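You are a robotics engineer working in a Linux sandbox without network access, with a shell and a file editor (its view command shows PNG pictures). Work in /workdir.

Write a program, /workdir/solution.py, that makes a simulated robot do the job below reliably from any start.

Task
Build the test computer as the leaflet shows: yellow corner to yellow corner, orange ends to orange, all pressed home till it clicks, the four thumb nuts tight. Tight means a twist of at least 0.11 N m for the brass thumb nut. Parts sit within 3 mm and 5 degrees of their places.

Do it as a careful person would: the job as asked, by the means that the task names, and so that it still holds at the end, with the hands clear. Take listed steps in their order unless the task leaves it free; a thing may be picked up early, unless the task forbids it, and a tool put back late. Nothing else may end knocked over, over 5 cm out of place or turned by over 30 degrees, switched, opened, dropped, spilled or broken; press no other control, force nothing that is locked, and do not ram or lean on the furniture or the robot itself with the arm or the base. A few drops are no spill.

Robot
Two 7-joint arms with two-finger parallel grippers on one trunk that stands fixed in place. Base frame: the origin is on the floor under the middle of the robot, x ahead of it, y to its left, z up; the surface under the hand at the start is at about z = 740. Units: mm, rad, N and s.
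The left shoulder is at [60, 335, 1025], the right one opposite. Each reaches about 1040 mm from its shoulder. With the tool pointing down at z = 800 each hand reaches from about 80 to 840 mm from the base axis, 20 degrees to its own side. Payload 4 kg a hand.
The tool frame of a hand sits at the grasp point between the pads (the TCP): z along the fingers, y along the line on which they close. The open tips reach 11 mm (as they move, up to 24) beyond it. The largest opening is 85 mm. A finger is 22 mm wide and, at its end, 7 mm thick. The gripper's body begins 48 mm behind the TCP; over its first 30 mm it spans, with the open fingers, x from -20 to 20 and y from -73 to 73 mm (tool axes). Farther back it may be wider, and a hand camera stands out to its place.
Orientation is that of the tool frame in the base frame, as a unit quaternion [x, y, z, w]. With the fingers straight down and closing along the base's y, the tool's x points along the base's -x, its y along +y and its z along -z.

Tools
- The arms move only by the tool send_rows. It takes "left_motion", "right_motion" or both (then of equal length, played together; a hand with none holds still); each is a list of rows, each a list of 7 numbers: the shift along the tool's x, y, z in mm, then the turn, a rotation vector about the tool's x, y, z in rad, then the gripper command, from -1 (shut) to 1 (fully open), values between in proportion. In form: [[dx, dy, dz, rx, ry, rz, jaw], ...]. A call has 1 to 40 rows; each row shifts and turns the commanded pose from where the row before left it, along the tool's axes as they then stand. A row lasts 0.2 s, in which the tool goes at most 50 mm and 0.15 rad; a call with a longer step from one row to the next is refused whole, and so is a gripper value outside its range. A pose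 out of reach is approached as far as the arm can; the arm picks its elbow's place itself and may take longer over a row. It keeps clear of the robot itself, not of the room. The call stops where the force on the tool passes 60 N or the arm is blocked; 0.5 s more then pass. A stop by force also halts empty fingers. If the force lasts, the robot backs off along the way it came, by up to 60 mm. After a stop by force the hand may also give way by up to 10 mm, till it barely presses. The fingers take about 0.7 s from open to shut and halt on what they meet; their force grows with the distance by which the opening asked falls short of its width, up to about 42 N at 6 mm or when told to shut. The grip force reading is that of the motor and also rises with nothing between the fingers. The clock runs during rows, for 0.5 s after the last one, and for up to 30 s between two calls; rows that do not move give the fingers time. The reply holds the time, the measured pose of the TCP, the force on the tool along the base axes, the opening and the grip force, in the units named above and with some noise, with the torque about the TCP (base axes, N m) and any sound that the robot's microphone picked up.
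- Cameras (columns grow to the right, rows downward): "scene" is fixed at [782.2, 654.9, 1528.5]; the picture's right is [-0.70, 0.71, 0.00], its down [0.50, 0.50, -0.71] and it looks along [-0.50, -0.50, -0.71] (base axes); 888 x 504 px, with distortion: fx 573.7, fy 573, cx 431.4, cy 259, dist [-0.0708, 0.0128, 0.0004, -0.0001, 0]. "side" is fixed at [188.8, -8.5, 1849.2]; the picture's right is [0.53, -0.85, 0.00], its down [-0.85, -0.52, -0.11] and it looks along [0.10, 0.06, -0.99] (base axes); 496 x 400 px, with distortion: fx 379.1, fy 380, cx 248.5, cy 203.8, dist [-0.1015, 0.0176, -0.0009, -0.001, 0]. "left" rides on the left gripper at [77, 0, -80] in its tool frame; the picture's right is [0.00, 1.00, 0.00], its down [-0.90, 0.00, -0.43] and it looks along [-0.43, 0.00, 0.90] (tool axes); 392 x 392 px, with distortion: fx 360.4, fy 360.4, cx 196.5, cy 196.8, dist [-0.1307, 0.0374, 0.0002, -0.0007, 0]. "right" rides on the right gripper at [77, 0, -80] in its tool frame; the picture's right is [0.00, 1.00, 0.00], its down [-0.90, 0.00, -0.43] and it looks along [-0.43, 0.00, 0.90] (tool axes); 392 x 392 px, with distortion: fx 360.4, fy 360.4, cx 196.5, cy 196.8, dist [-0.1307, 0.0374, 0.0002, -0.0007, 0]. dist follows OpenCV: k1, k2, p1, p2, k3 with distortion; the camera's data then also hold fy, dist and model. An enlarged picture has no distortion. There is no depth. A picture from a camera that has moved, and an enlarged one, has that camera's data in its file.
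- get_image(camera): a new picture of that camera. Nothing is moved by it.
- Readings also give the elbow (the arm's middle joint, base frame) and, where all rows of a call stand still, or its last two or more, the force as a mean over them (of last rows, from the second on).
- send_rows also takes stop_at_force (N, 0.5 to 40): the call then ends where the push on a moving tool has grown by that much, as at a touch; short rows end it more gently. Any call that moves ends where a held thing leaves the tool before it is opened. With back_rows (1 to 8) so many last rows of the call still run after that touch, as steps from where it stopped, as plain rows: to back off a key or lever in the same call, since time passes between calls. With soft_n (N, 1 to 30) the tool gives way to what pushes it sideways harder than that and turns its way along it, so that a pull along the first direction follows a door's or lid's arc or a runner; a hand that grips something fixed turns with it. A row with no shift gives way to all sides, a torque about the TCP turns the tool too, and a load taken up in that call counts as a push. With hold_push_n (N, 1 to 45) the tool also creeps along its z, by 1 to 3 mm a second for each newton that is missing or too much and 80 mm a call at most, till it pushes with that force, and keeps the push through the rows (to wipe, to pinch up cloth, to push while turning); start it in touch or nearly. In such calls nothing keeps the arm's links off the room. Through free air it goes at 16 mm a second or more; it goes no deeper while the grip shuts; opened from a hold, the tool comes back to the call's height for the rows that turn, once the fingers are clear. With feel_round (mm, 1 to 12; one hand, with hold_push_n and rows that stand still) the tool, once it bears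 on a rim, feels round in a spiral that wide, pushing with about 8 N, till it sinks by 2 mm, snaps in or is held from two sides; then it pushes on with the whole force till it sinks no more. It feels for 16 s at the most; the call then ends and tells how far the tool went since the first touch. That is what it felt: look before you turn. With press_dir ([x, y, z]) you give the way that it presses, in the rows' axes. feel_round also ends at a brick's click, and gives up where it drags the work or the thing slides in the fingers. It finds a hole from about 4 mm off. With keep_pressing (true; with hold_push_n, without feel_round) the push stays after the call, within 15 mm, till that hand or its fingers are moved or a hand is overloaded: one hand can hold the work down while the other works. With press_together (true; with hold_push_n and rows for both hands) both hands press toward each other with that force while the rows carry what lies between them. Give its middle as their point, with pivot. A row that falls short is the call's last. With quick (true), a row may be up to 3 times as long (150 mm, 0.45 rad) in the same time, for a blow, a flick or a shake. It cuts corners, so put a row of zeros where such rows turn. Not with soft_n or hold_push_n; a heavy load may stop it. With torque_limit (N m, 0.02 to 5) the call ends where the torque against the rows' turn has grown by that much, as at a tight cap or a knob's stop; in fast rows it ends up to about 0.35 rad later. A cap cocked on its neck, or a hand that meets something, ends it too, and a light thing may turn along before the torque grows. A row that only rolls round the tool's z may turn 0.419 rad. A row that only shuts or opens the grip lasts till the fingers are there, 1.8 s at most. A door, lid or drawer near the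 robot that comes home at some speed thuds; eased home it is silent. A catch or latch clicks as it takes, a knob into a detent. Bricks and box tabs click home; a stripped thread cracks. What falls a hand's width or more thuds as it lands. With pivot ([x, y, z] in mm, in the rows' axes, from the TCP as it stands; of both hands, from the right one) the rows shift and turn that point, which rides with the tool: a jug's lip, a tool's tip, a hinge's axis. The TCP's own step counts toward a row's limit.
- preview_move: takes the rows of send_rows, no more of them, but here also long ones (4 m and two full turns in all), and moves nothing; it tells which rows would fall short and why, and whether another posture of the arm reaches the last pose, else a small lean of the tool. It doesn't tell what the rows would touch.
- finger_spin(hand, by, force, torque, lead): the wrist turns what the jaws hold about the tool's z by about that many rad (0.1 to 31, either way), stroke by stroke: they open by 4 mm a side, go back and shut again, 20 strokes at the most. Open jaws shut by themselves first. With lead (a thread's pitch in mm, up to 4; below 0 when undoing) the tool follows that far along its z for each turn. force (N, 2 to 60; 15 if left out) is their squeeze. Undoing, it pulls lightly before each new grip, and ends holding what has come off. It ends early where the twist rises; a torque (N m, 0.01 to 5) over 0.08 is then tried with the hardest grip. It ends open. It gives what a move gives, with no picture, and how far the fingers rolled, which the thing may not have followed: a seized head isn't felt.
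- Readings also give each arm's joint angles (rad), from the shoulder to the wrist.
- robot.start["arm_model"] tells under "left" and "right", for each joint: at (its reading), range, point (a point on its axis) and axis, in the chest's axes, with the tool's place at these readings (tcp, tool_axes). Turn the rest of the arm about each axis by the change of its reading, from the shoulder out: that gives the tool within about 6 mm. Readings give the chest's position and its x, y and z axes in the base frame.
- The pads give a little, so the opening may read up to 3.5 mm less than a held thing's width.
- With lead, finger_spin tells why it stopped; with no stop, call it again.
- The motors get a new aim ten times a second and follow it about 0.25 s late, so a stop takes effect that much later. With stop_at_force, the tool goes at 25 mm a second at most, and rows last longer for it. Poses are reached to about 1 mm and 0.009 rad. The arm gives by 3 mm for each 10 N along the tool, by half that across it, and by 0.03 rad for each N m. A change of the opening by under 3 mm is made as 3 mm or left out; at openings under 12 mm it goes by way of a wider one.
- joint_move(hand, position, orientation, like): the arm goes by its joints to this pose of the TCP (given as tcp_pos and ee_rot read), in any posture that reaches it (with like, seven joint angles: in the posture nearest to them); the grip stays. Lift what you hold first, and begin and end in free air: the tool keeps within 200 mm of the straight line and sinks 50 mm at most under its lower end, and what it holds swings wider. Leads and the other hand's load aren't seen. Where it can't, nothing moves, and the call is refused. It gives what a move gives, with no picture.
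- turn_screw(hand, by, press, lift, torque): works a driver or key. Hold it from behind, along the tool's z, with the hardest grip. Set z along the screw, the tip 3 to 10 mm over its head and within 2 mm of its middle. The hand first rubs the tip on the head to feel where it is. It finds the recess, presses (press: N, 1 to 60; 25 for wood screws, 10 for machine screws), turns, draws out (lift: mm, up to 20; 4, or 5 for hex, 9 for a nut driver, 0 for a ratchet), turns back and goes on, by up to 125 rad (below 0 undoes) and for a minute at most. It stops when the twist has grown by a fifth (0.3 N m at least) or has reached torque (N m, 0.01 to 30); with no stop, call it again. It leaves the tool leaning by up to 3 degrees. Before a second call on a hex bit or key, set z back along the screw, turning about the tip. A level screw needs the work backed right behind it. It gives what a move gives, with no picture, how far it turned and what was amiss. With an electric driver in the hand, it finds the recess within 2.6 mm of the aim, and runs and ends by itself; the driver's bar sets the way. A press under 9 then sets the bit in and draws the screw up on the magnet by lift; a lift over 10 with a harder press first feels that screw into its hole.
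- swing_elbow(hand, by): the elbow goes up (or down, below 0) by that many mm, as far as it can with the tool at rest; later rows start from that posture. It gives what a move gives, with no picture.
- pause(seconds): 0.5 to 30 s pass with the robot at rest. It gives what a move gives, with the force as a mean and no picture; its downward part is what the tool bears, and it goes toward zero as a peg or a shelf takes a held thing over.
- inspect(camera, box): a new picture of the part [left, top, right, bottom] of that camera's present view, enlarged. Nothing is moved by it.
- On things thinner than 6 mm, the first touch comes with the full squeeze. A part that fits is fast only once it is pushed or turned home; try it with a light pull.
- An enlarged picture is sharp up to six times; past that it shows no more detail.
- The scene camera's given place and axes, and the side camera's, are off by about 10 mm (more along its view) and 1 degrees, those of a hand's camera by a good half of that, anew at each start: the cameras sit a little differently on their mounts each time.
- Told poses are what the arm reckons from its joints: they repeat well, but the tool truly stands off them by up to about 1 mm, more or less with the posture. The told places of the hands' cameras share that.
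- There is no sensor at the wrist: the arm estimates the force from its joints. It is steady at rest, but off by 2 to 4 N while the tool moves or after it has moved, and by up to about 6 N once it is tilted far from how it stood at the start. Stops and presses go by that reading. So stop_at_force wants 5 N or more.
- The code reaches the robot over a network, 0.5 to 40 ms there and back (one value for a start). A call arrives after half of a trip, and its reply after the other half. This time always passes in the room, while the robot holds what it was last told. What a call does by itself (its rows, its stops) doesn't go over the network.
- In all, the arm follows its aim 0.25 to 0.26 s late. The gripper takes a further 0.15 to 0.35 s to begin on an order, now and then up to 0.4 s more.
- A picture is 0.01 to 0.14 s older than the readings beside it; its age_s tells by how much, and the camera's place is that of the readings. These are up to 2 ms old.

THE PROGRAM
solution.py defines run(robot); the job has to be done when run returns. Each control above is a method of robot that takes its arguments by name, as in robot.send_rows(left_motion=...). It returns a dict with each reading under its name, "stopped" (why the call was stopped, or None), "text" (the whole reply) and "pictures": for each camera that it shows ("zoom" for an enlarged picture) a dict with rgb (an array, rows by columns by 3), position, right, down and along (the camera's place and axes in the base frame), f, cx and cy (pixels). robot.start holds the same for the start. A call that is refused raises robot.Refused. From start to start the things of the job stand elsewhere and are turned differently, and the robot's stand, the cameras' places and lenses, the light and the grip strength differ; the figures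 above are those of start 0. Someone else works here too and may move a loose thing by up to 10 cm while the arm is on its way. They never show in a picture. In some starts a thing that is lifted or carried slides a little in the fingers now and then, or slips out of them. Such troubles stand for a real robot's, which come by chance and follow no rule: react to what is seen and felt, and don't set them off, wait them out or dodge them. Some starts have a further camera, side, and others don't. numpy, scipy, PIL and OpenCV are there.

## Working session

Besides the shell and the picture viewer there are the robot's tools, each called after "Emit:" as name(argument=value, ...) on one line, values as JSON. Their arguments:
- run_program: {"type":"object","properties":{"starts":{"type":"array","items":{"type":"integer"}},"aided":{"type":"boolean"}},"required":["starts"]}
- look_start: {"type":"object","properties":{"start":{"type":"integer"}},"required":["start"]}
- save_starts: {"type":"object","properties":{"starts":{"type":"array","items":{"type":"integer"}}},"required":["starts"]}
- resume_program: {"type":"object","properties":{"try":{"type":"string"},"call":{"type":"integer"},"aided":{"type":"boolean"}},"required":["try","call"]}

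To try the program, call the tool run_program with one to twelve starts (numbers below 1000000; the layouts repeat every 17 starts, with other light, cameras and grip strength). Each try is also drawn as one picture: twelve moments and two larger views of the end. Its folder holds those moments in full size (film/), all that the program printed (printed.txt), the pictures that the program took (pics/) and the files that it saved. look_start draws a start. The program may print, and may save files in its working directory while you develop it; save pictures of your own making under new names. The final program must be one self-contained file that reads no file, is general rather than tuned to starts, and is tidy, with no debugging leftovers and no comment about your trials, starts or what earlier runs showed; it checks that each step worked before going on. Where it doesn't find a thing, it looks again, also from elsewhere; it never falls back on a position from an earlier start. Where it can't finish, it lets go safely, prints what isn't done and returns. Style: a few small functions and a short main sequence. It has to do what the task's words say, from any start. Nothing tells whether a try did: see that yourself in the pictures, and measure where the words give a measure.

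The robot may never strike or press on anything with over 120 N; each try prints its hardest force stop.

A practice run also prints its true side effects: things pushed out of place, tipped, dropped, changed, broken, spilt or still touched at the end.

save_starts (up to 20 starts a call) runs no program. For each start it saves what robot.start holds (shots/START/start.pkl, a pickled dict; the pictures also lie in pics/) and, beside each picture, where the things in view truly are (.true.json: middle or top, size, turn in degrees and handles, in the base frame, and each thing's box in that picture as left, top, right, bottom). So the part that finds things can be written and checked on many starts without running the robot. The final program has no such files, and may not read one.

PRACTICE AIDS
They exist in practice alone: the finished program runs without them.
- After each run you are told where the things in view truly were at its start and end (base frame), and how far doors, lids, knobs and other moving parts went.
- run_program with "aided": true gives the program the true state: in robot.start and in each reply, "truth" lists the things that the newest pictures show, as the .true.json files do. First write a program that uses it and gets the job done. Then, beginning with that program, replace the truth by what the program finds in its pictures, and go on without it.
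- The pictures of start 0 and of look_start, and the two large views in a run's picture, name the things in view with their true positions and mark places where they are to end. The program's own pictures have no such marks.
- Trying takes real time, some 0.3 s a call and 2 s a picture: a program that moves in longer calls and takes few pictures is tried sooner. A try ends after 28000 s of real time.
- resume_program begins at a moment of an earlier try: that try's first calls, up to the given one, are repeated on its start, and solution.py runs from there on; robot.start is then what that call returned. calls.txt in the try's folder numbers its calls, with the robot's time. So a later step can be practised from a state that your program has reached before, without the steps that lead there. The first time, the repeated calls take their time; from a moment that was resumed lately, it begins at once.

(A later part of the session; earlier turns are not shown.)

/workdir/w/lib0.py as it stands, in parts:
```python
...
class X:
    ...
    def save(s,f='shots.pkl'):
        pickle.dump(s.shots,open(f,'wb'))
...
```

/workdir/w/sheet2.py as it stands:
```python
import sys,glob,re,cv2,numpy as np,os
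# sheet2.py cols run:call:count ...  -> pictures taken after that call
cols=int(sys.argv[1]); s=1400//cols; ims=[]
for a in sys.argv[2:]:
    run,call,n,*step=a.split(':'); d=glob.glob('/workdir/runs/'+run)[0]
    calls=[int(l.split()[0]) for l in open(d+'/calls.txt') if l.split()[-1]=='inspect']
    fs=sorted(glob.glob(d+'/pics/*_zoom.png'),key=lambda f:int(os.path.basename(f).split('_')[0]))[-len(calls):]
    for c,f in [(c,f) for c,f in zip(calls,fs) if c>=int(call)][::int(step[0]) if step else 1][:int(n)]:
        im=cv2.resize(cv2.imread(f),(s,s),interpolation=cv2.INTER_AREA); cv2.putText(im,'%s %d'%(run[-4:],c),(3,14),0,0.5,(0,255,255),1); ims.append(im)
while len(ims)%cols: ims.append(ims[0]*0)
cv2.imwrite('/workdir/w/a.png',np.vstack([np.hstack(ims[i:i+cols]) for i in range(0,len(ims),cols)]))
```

View /workdir/runs/046_start2076/film.png

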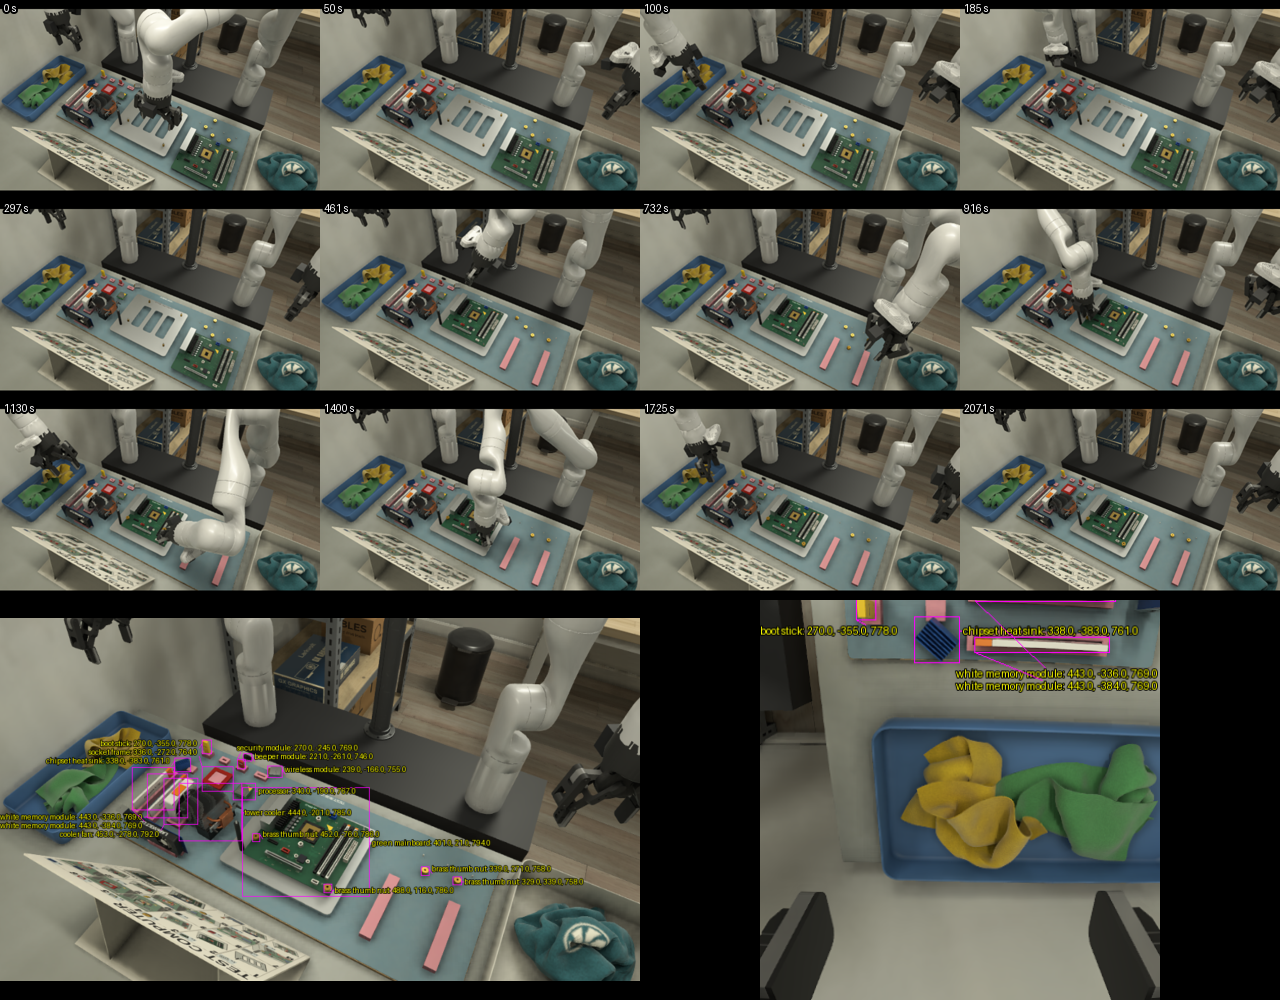

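View /workdir/runs/046_start2089/film.png

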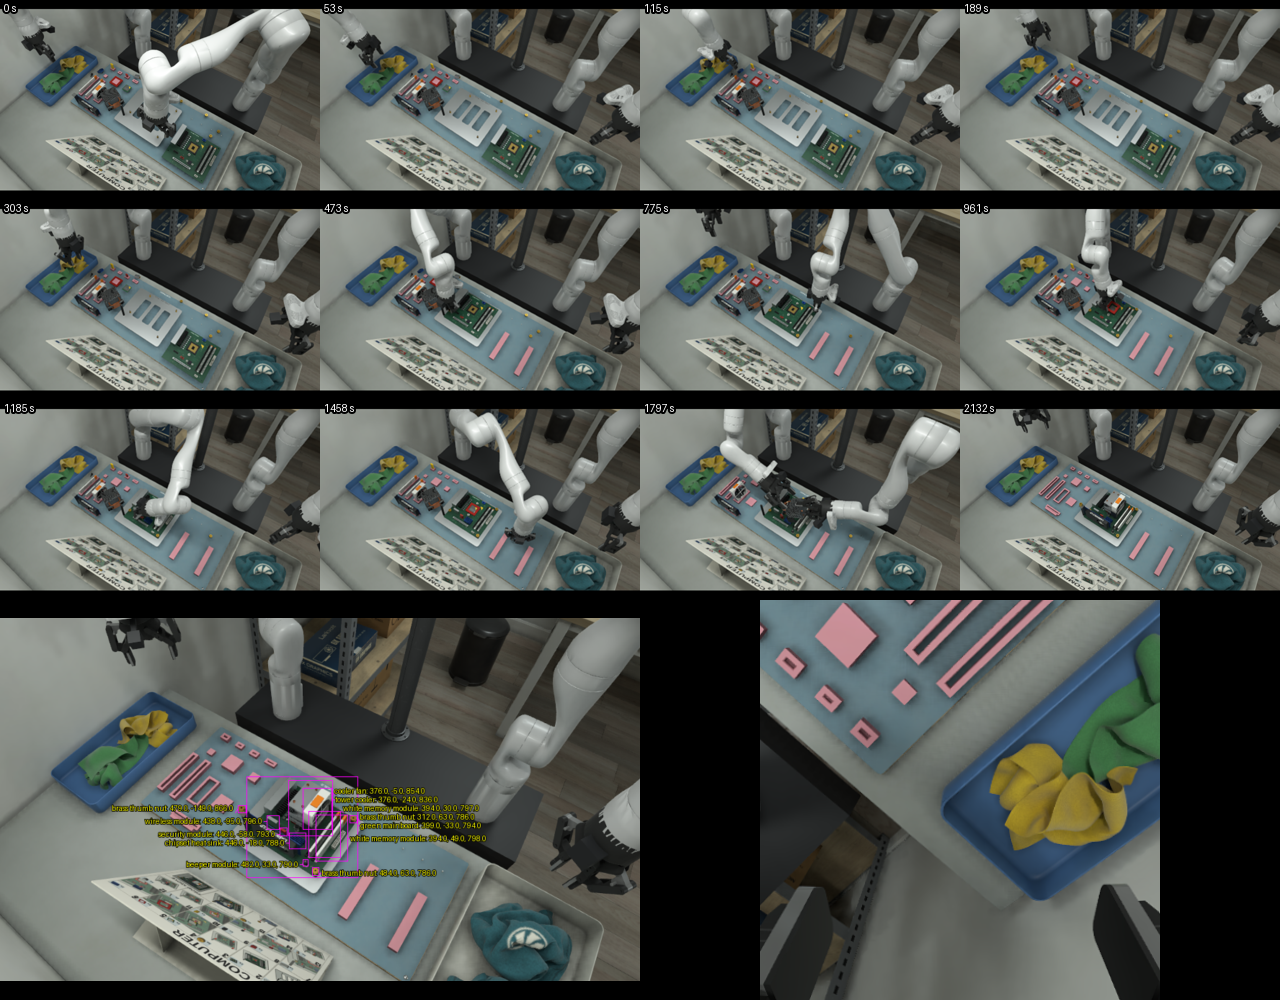

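```bash
cd /workdir; python3 - <<'E'
from PIL import Image, ImageDraw
import glob
ds=sorted(glob.glob('runs/046_start*'))
W,H=640,364
im=Image.new('RGB',(W*3,H*4))
for i,d in enumerate(ds):
    f=Image.open(d+'/film.png').convert('RGB').crop((0,617,640,981))
    ImageDraw.Draw(f).text((5,5),d[-4:],fill=(255,255,255))
    im.paste(f,((i%3)*W,(i//3)*H))
im.save('w/ends046.png')
E
ls runs/046_start2076/film | tail -5
grep -n -E 'finger_spin|pause' runs/046_start2076/calls.txt | cut -c1-260 | tail -40; for d in runs/046_*; do echo "== $d"; tail -2 $d/printed.txt | cut -c1-160; done
```

```text
07_916s.png
08_1130s.png
09_1400s.png
10_1725s.png
11_2071s.png
551:551 959.2 s finger_spin
735:735 1379.5 s finger_spin
744:744 1403.1 s finger_spin
753:753 1427.1 s finger_spin
764:764 1466.2 s finger_spin
813:813 1539.5 s pause
== runs/046_start2074
Attempt 1: out of the left arm's reach.
The computer is built.
== runs/046_start2076
Attempt 3: the thumb nut has left the fingers.
Stopped: the thumb nut was not found. Not mounted: thumb nut, thumb nut, processor, socket frame, chipset heat sink, wireless module, security module, beeper mo
== runs/046_start2077
Attempt 1: the beeper module has slid too far in the fingers.
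The computer is built.
== runs/046_start2078
Attempt 1: the beeper module is not where it was.
The computer is built.
== runs/046_start2079
Attempt 1: the memory module has left the fingers.
The computer is built.
== runs/046_start2080
Attempt 1: the fingers missed the thumb nut.
The computer is built.
== runs/046_start2081
Attempt 1: the fingers missed the wireless module.
The computer is built.
== runs/046_start2082
Attempt 1: the memory module has left the fingers.
The computer is built.
== runs/046_start2083
Attempt 1: the thumb nut has slid too far in the fingers.
The computer is built.
== runs/046_start2084
Attempt 2: the memory module has left the fingers.
The computer is built.
== runs/046_start2086
Attempt 1: the memory module has left the fingers.
The computer is built.
== runs/046_start2089
Attempt 1: the cooler fan is not where it was.
The computer is built.
```

View /workdir/w/ends046.png

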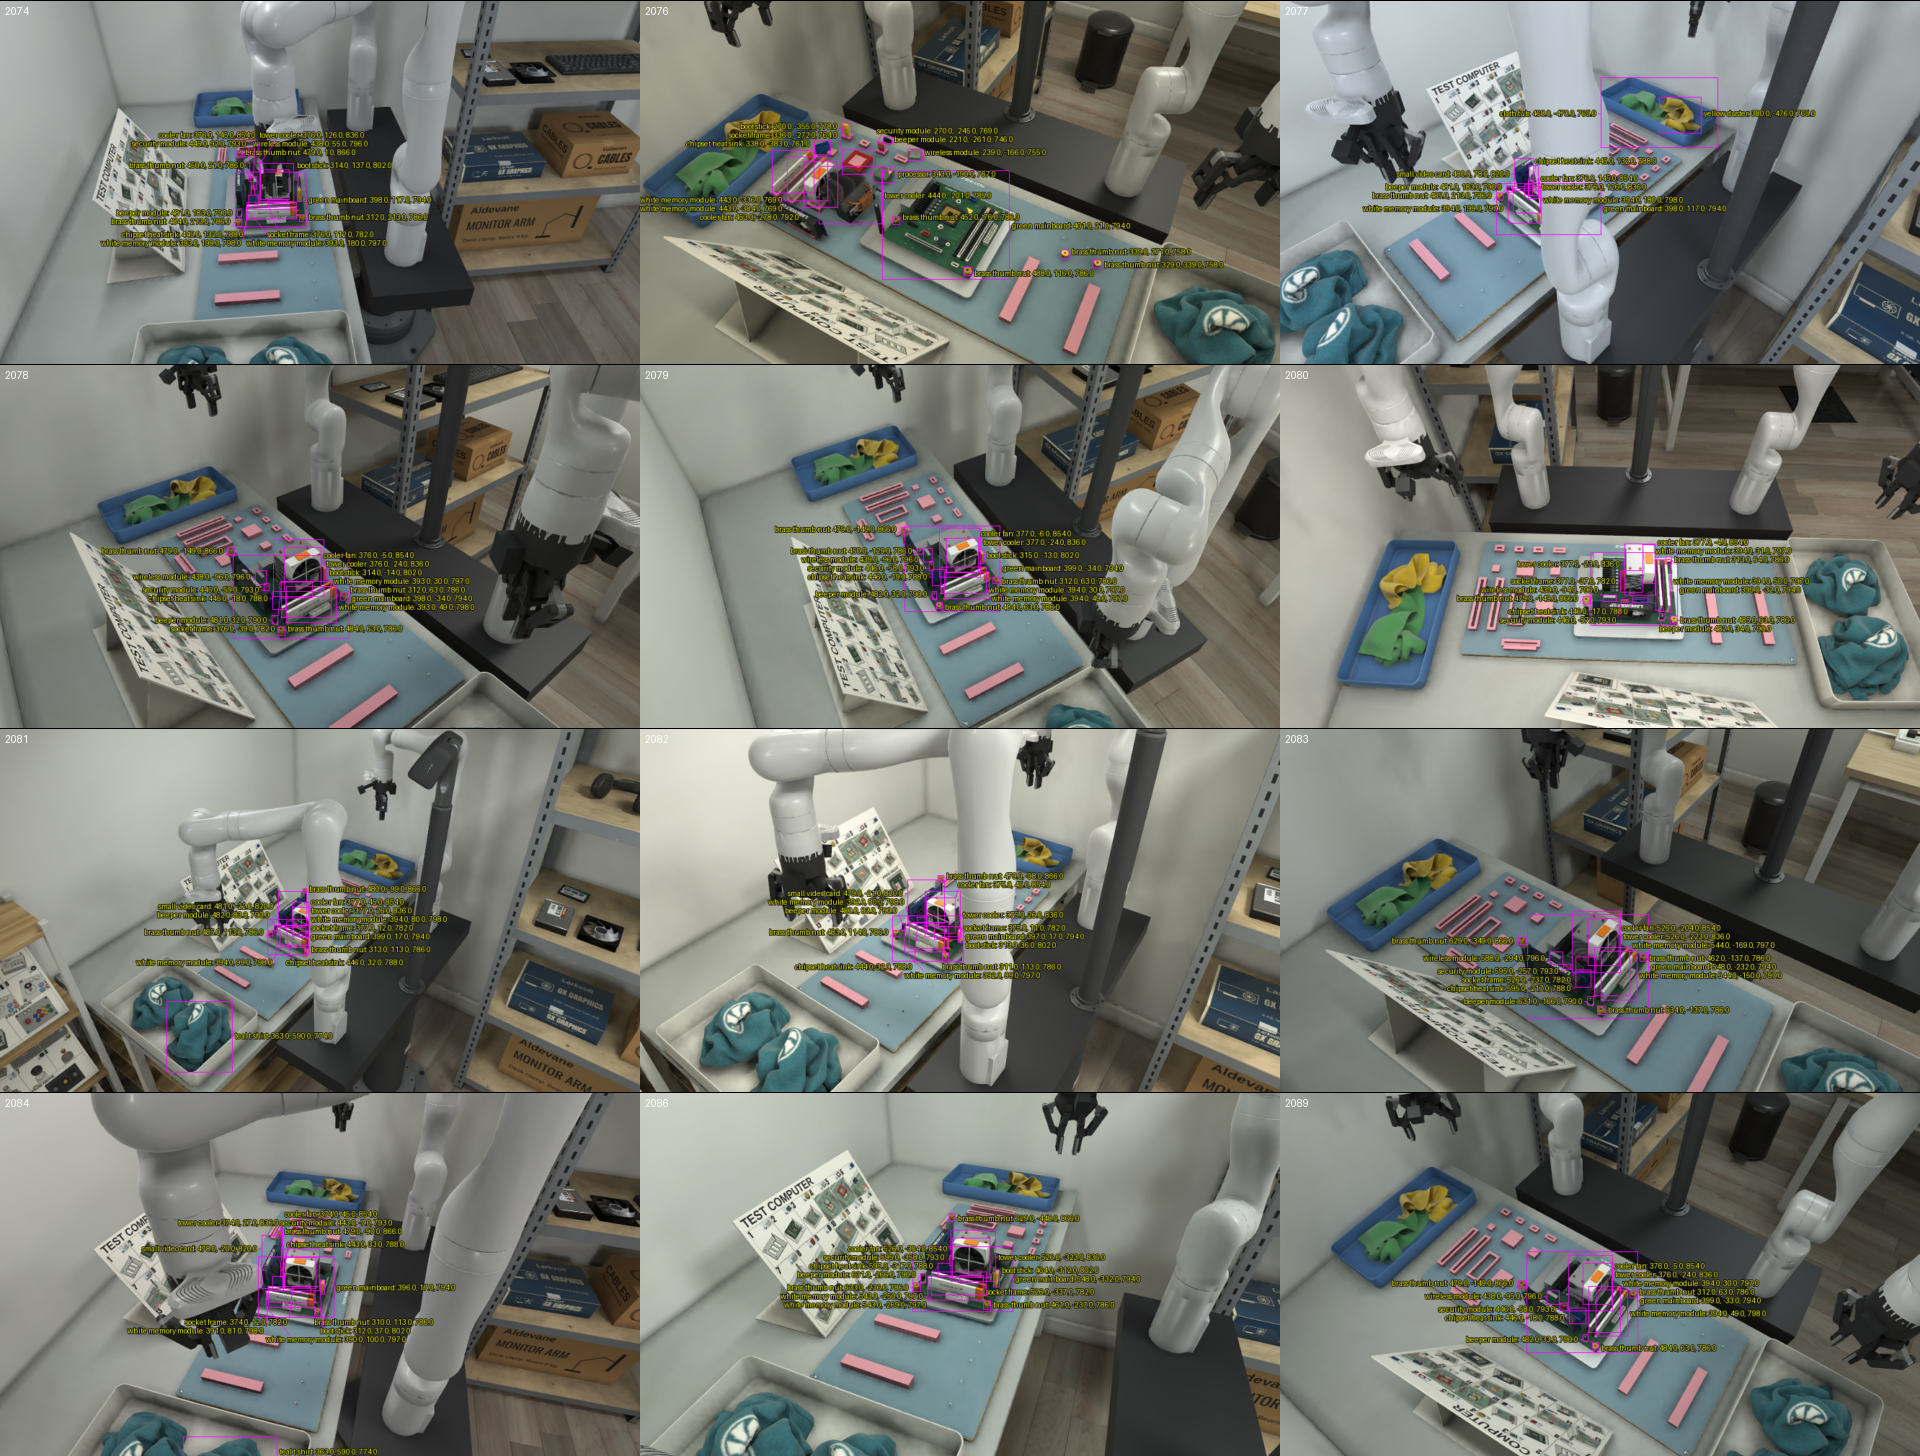

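```bash
cd /workdir; sed -n '725,830p' runs/046_start2076/calls.txt | cut -c1-120 | paste - - - | column -t -s $'\t' | cut -c1-200; python3 w/sheet2.py 6 046_start2076:720:36
```

```text
bash: column: command not found
```

View /workdir/w/a.png

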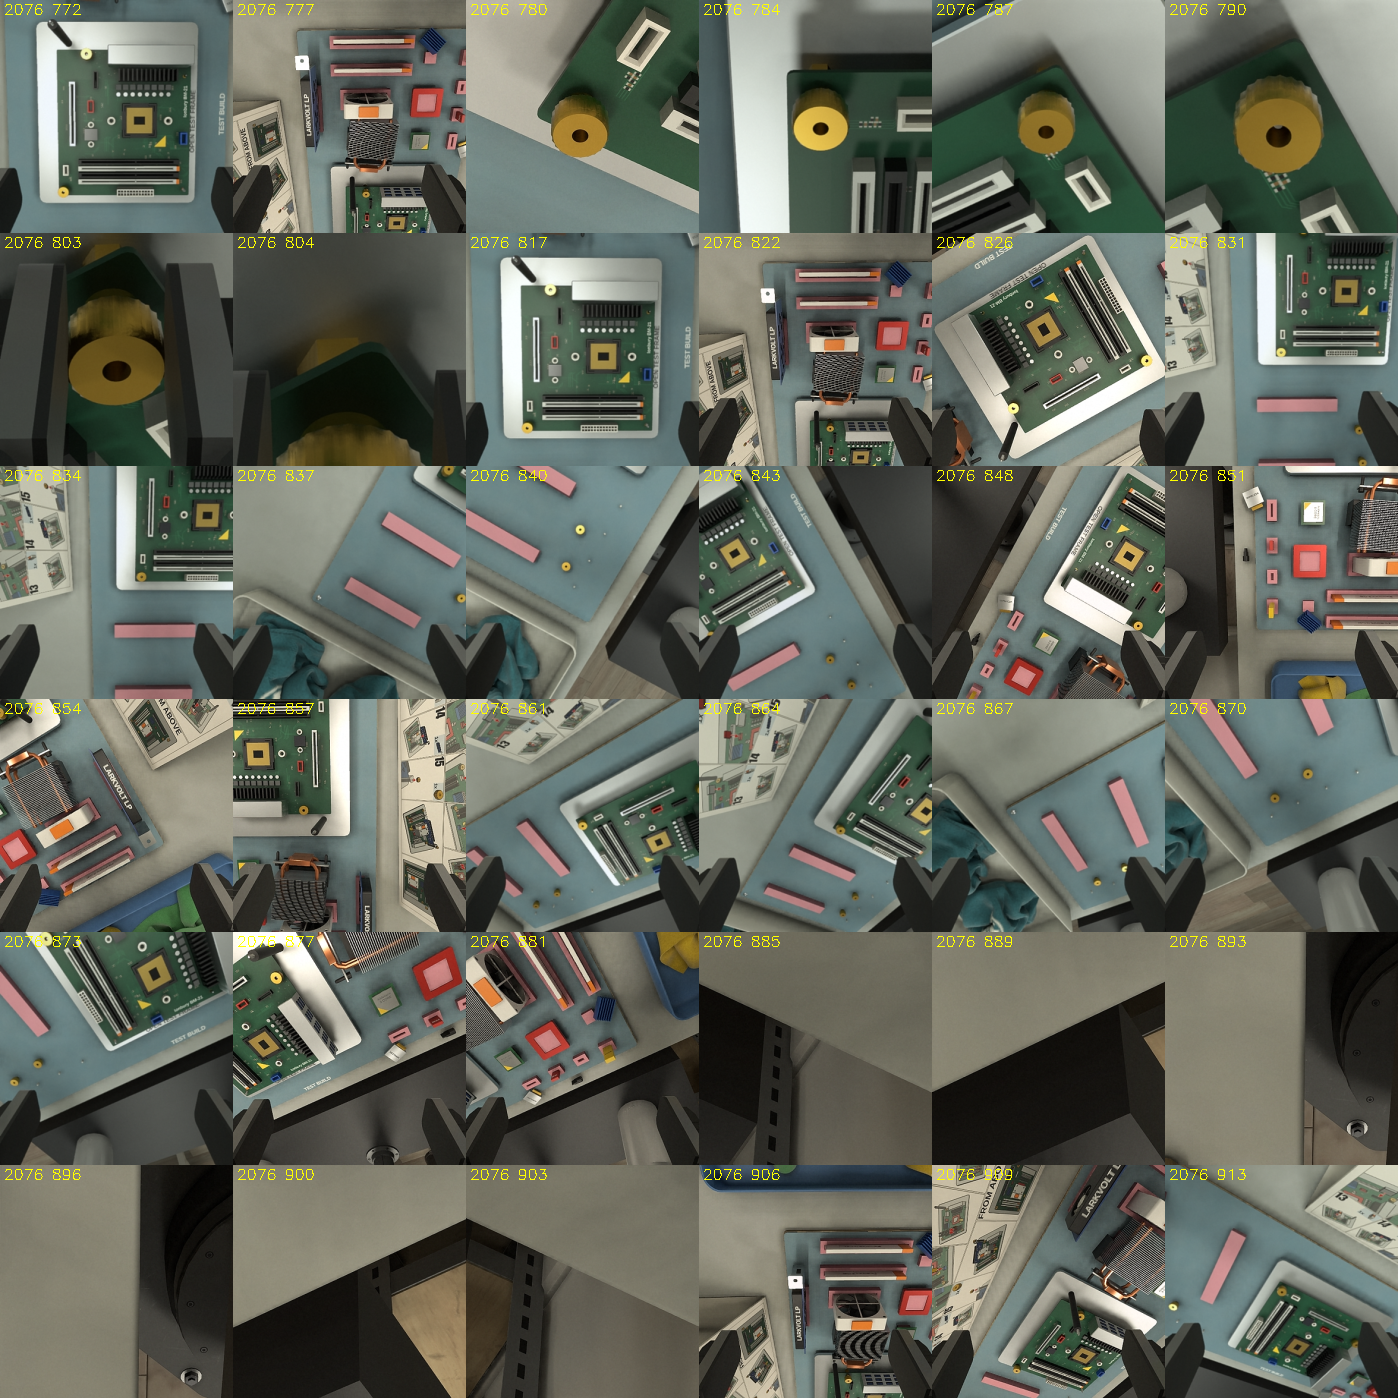

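```bash
cd /workdir; python3 - <<'E'
from PIL import Image, ImageDraw
import glob
fs=sorted(glob.glob('runs/046_start2076/film/*.png'))
print(fs)
W,H=520,400
im=Image.new('RGB',(W*4,H*3))
for i,f in enumerate(fs[:12]):
    a=Image.open(f).convert('RGB'); s=a.width/888
    a=a.crop((int(150*s),int(140*s),int(410*s),int(340*s))).resize((W,H),Image.LANCZOS)
    ImageDraw.Draw(a).text((5,5),f.split('/')[-1],fill=(255,255,0))
    im.paste(a,((i%4)*W,(i//4)*H))
im.save('w/b2076.png')
E
sed -n '730,816p' runs/046_start2076/calls.txt | cut -c1-60 | paste - - - -
```

```text
['runs/046_start2076/film/00_0s.png', 'runs/046_start2076/film/01_50s.png', 'runs/046_start2076/film/02_100s.png', 'runs/046_start2076/film/03_185s.png', 'runs/046_start2076/film/04_297s.png', 'runs/046_start2076/film/05_461s.png', 'runs/046_start2076/film/06_732s.png', 'runs/046_start2076/film/07_916s.png', 'runs/046_start2076/film/08_1130s.png', 'runs/046_start2076/film/09_1400s.png', 'runs/046_start2076/film/10_1725s.png', 'runs/046_start2076/film/11_2071s.png']
730 1366.9 s send_rows	731 1374.4 s send_rows	732 1375.3 s send_rows	733 1376.3 s send_rows
734 1377.2 s send_rows	735 1379.5 s finger_spin	736 1380.4 s send_rows	737 1381.3 s send_rows
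738 1382.2 s send_rows	739 1389.8 s send_rows	740 1397.7 s send_rows	741 1398.7 s send_rows
742 1399.6 s send_rows	743 1400.5 s send_rows	744 1403.1 s finger_spin	745 1404.5 s send_rows
746 1405.4 s send_rows	747 1406.4 s send_rows	748 1413.9 s send_rows	749 1421.7 s send_rows
750 1422.7 s send_rows	751 1423.6 s send_rows	752 1424.5 s send_rows	753 1427.1 s finger_spin
754 1428.5 s send_rows	755 1429.4 s send_rows	756 1430.4 s send_rows	757 1438.1 s send_rows
758 1445.6 s send_rows	759 1453.3 s send_rows	760 1460.9 s send_rows	761 1461.8 s send_rows
762 1462.7 s send_rows	763 1463.6 s send_rows	764 1466.2 s finger_spin	765 1467.4 s send_rows
766 1468.4 s send_rows	767 1469.8 s send_rows	768 1472.1 s swing_elbow	769 1476.0 s send_rows
770 1479.6 s send_rows	771 1481.9 s send_rows	772 1481.9 s inspect	773 1483.5 s swing_elbow
774 1486.8 s send_rows	775 1488.5 s send_rows	776 1489.2 s send_rows	777 1489.2 s inspect
778 1492.2 s send_rows	779 1492.9 s send_rows	780 1492.9 s inspect	781 1496.9 s send_rows
782 1500.8 s send_rows	783 1502.3 s send_rows	784 1502.3 s inspect	785 1504.7 s send_rows
786 1505.4 s send_rows	787 1505.4 s inspect	788 1508.6 s send_rows	789 1509.9 s send_rows
790 1510.0 s inspect	791 1511.2 s send_rows	792 1512.1 s send_rows	793 1513.0 s send_rows
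794 1515.9 s send_rows	795 1516.7 s send_rows	796 1517.8 s send_rows	797 1519.5 s send_rows
798 1521.0 s send_rows	799 1522.1 s send_rows	800 1523.1 s send_rows	801 1524.0 s send_rows
802 1524.7 s send_rows	803 1524.7 s inspect	804 1524.8 s inspect	805 1525.8 s send_rows
806 1526.8 s send_rows	807 1527.7 s send_rows	808 1528.6 s send_rows	809 1533.2 s send_rows
810 1535.0 s send_rows	811 1536.5 s send_rows	812 1537.5 s send_rows	813 1539.5 s pause
814 1542.3 s send_rows	815 1545.0 s send_rows	816 1547.3 s send_rows	
```

View /workdir/w/b2076.png

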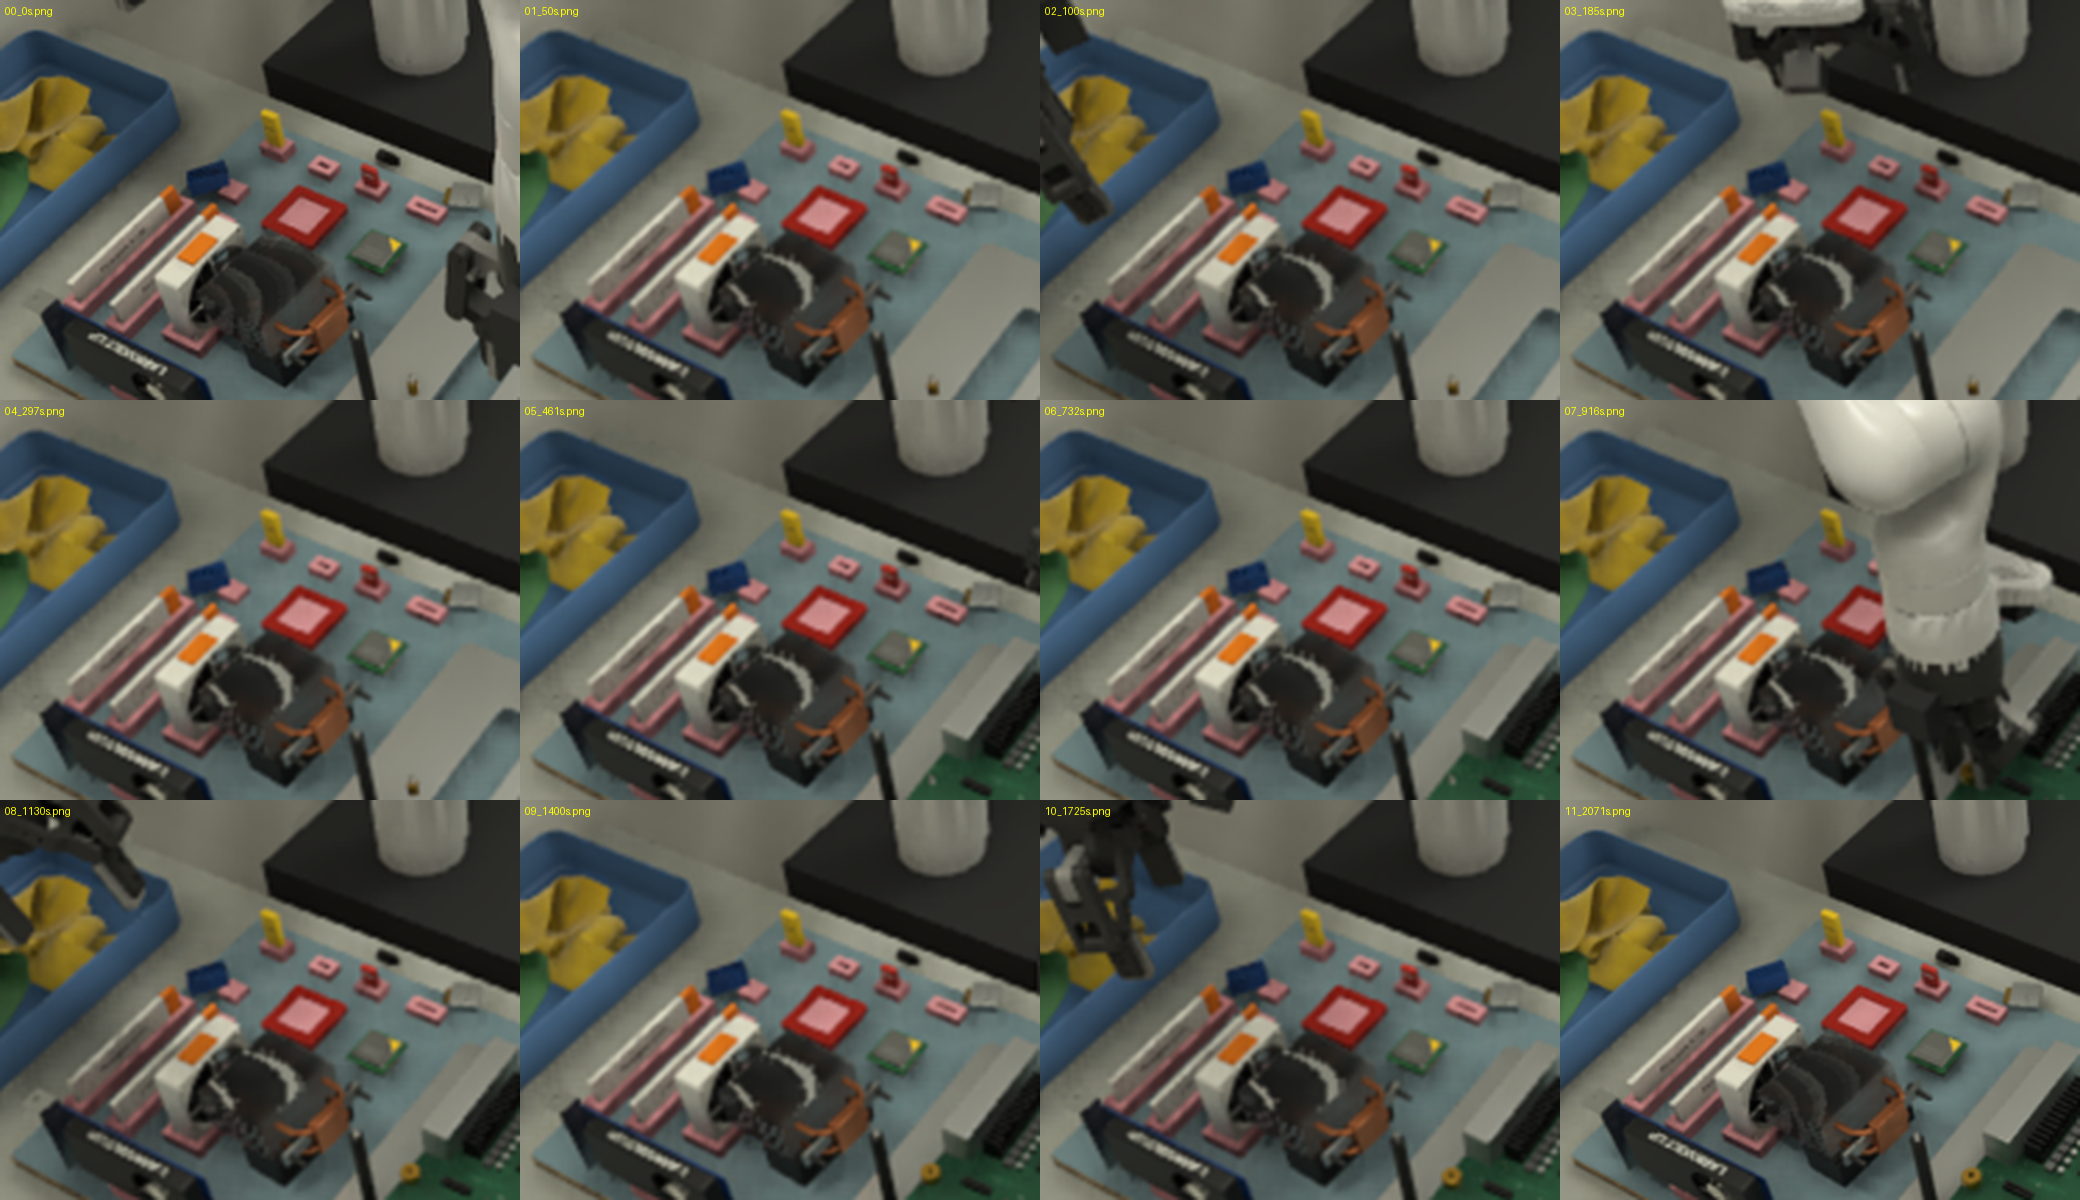

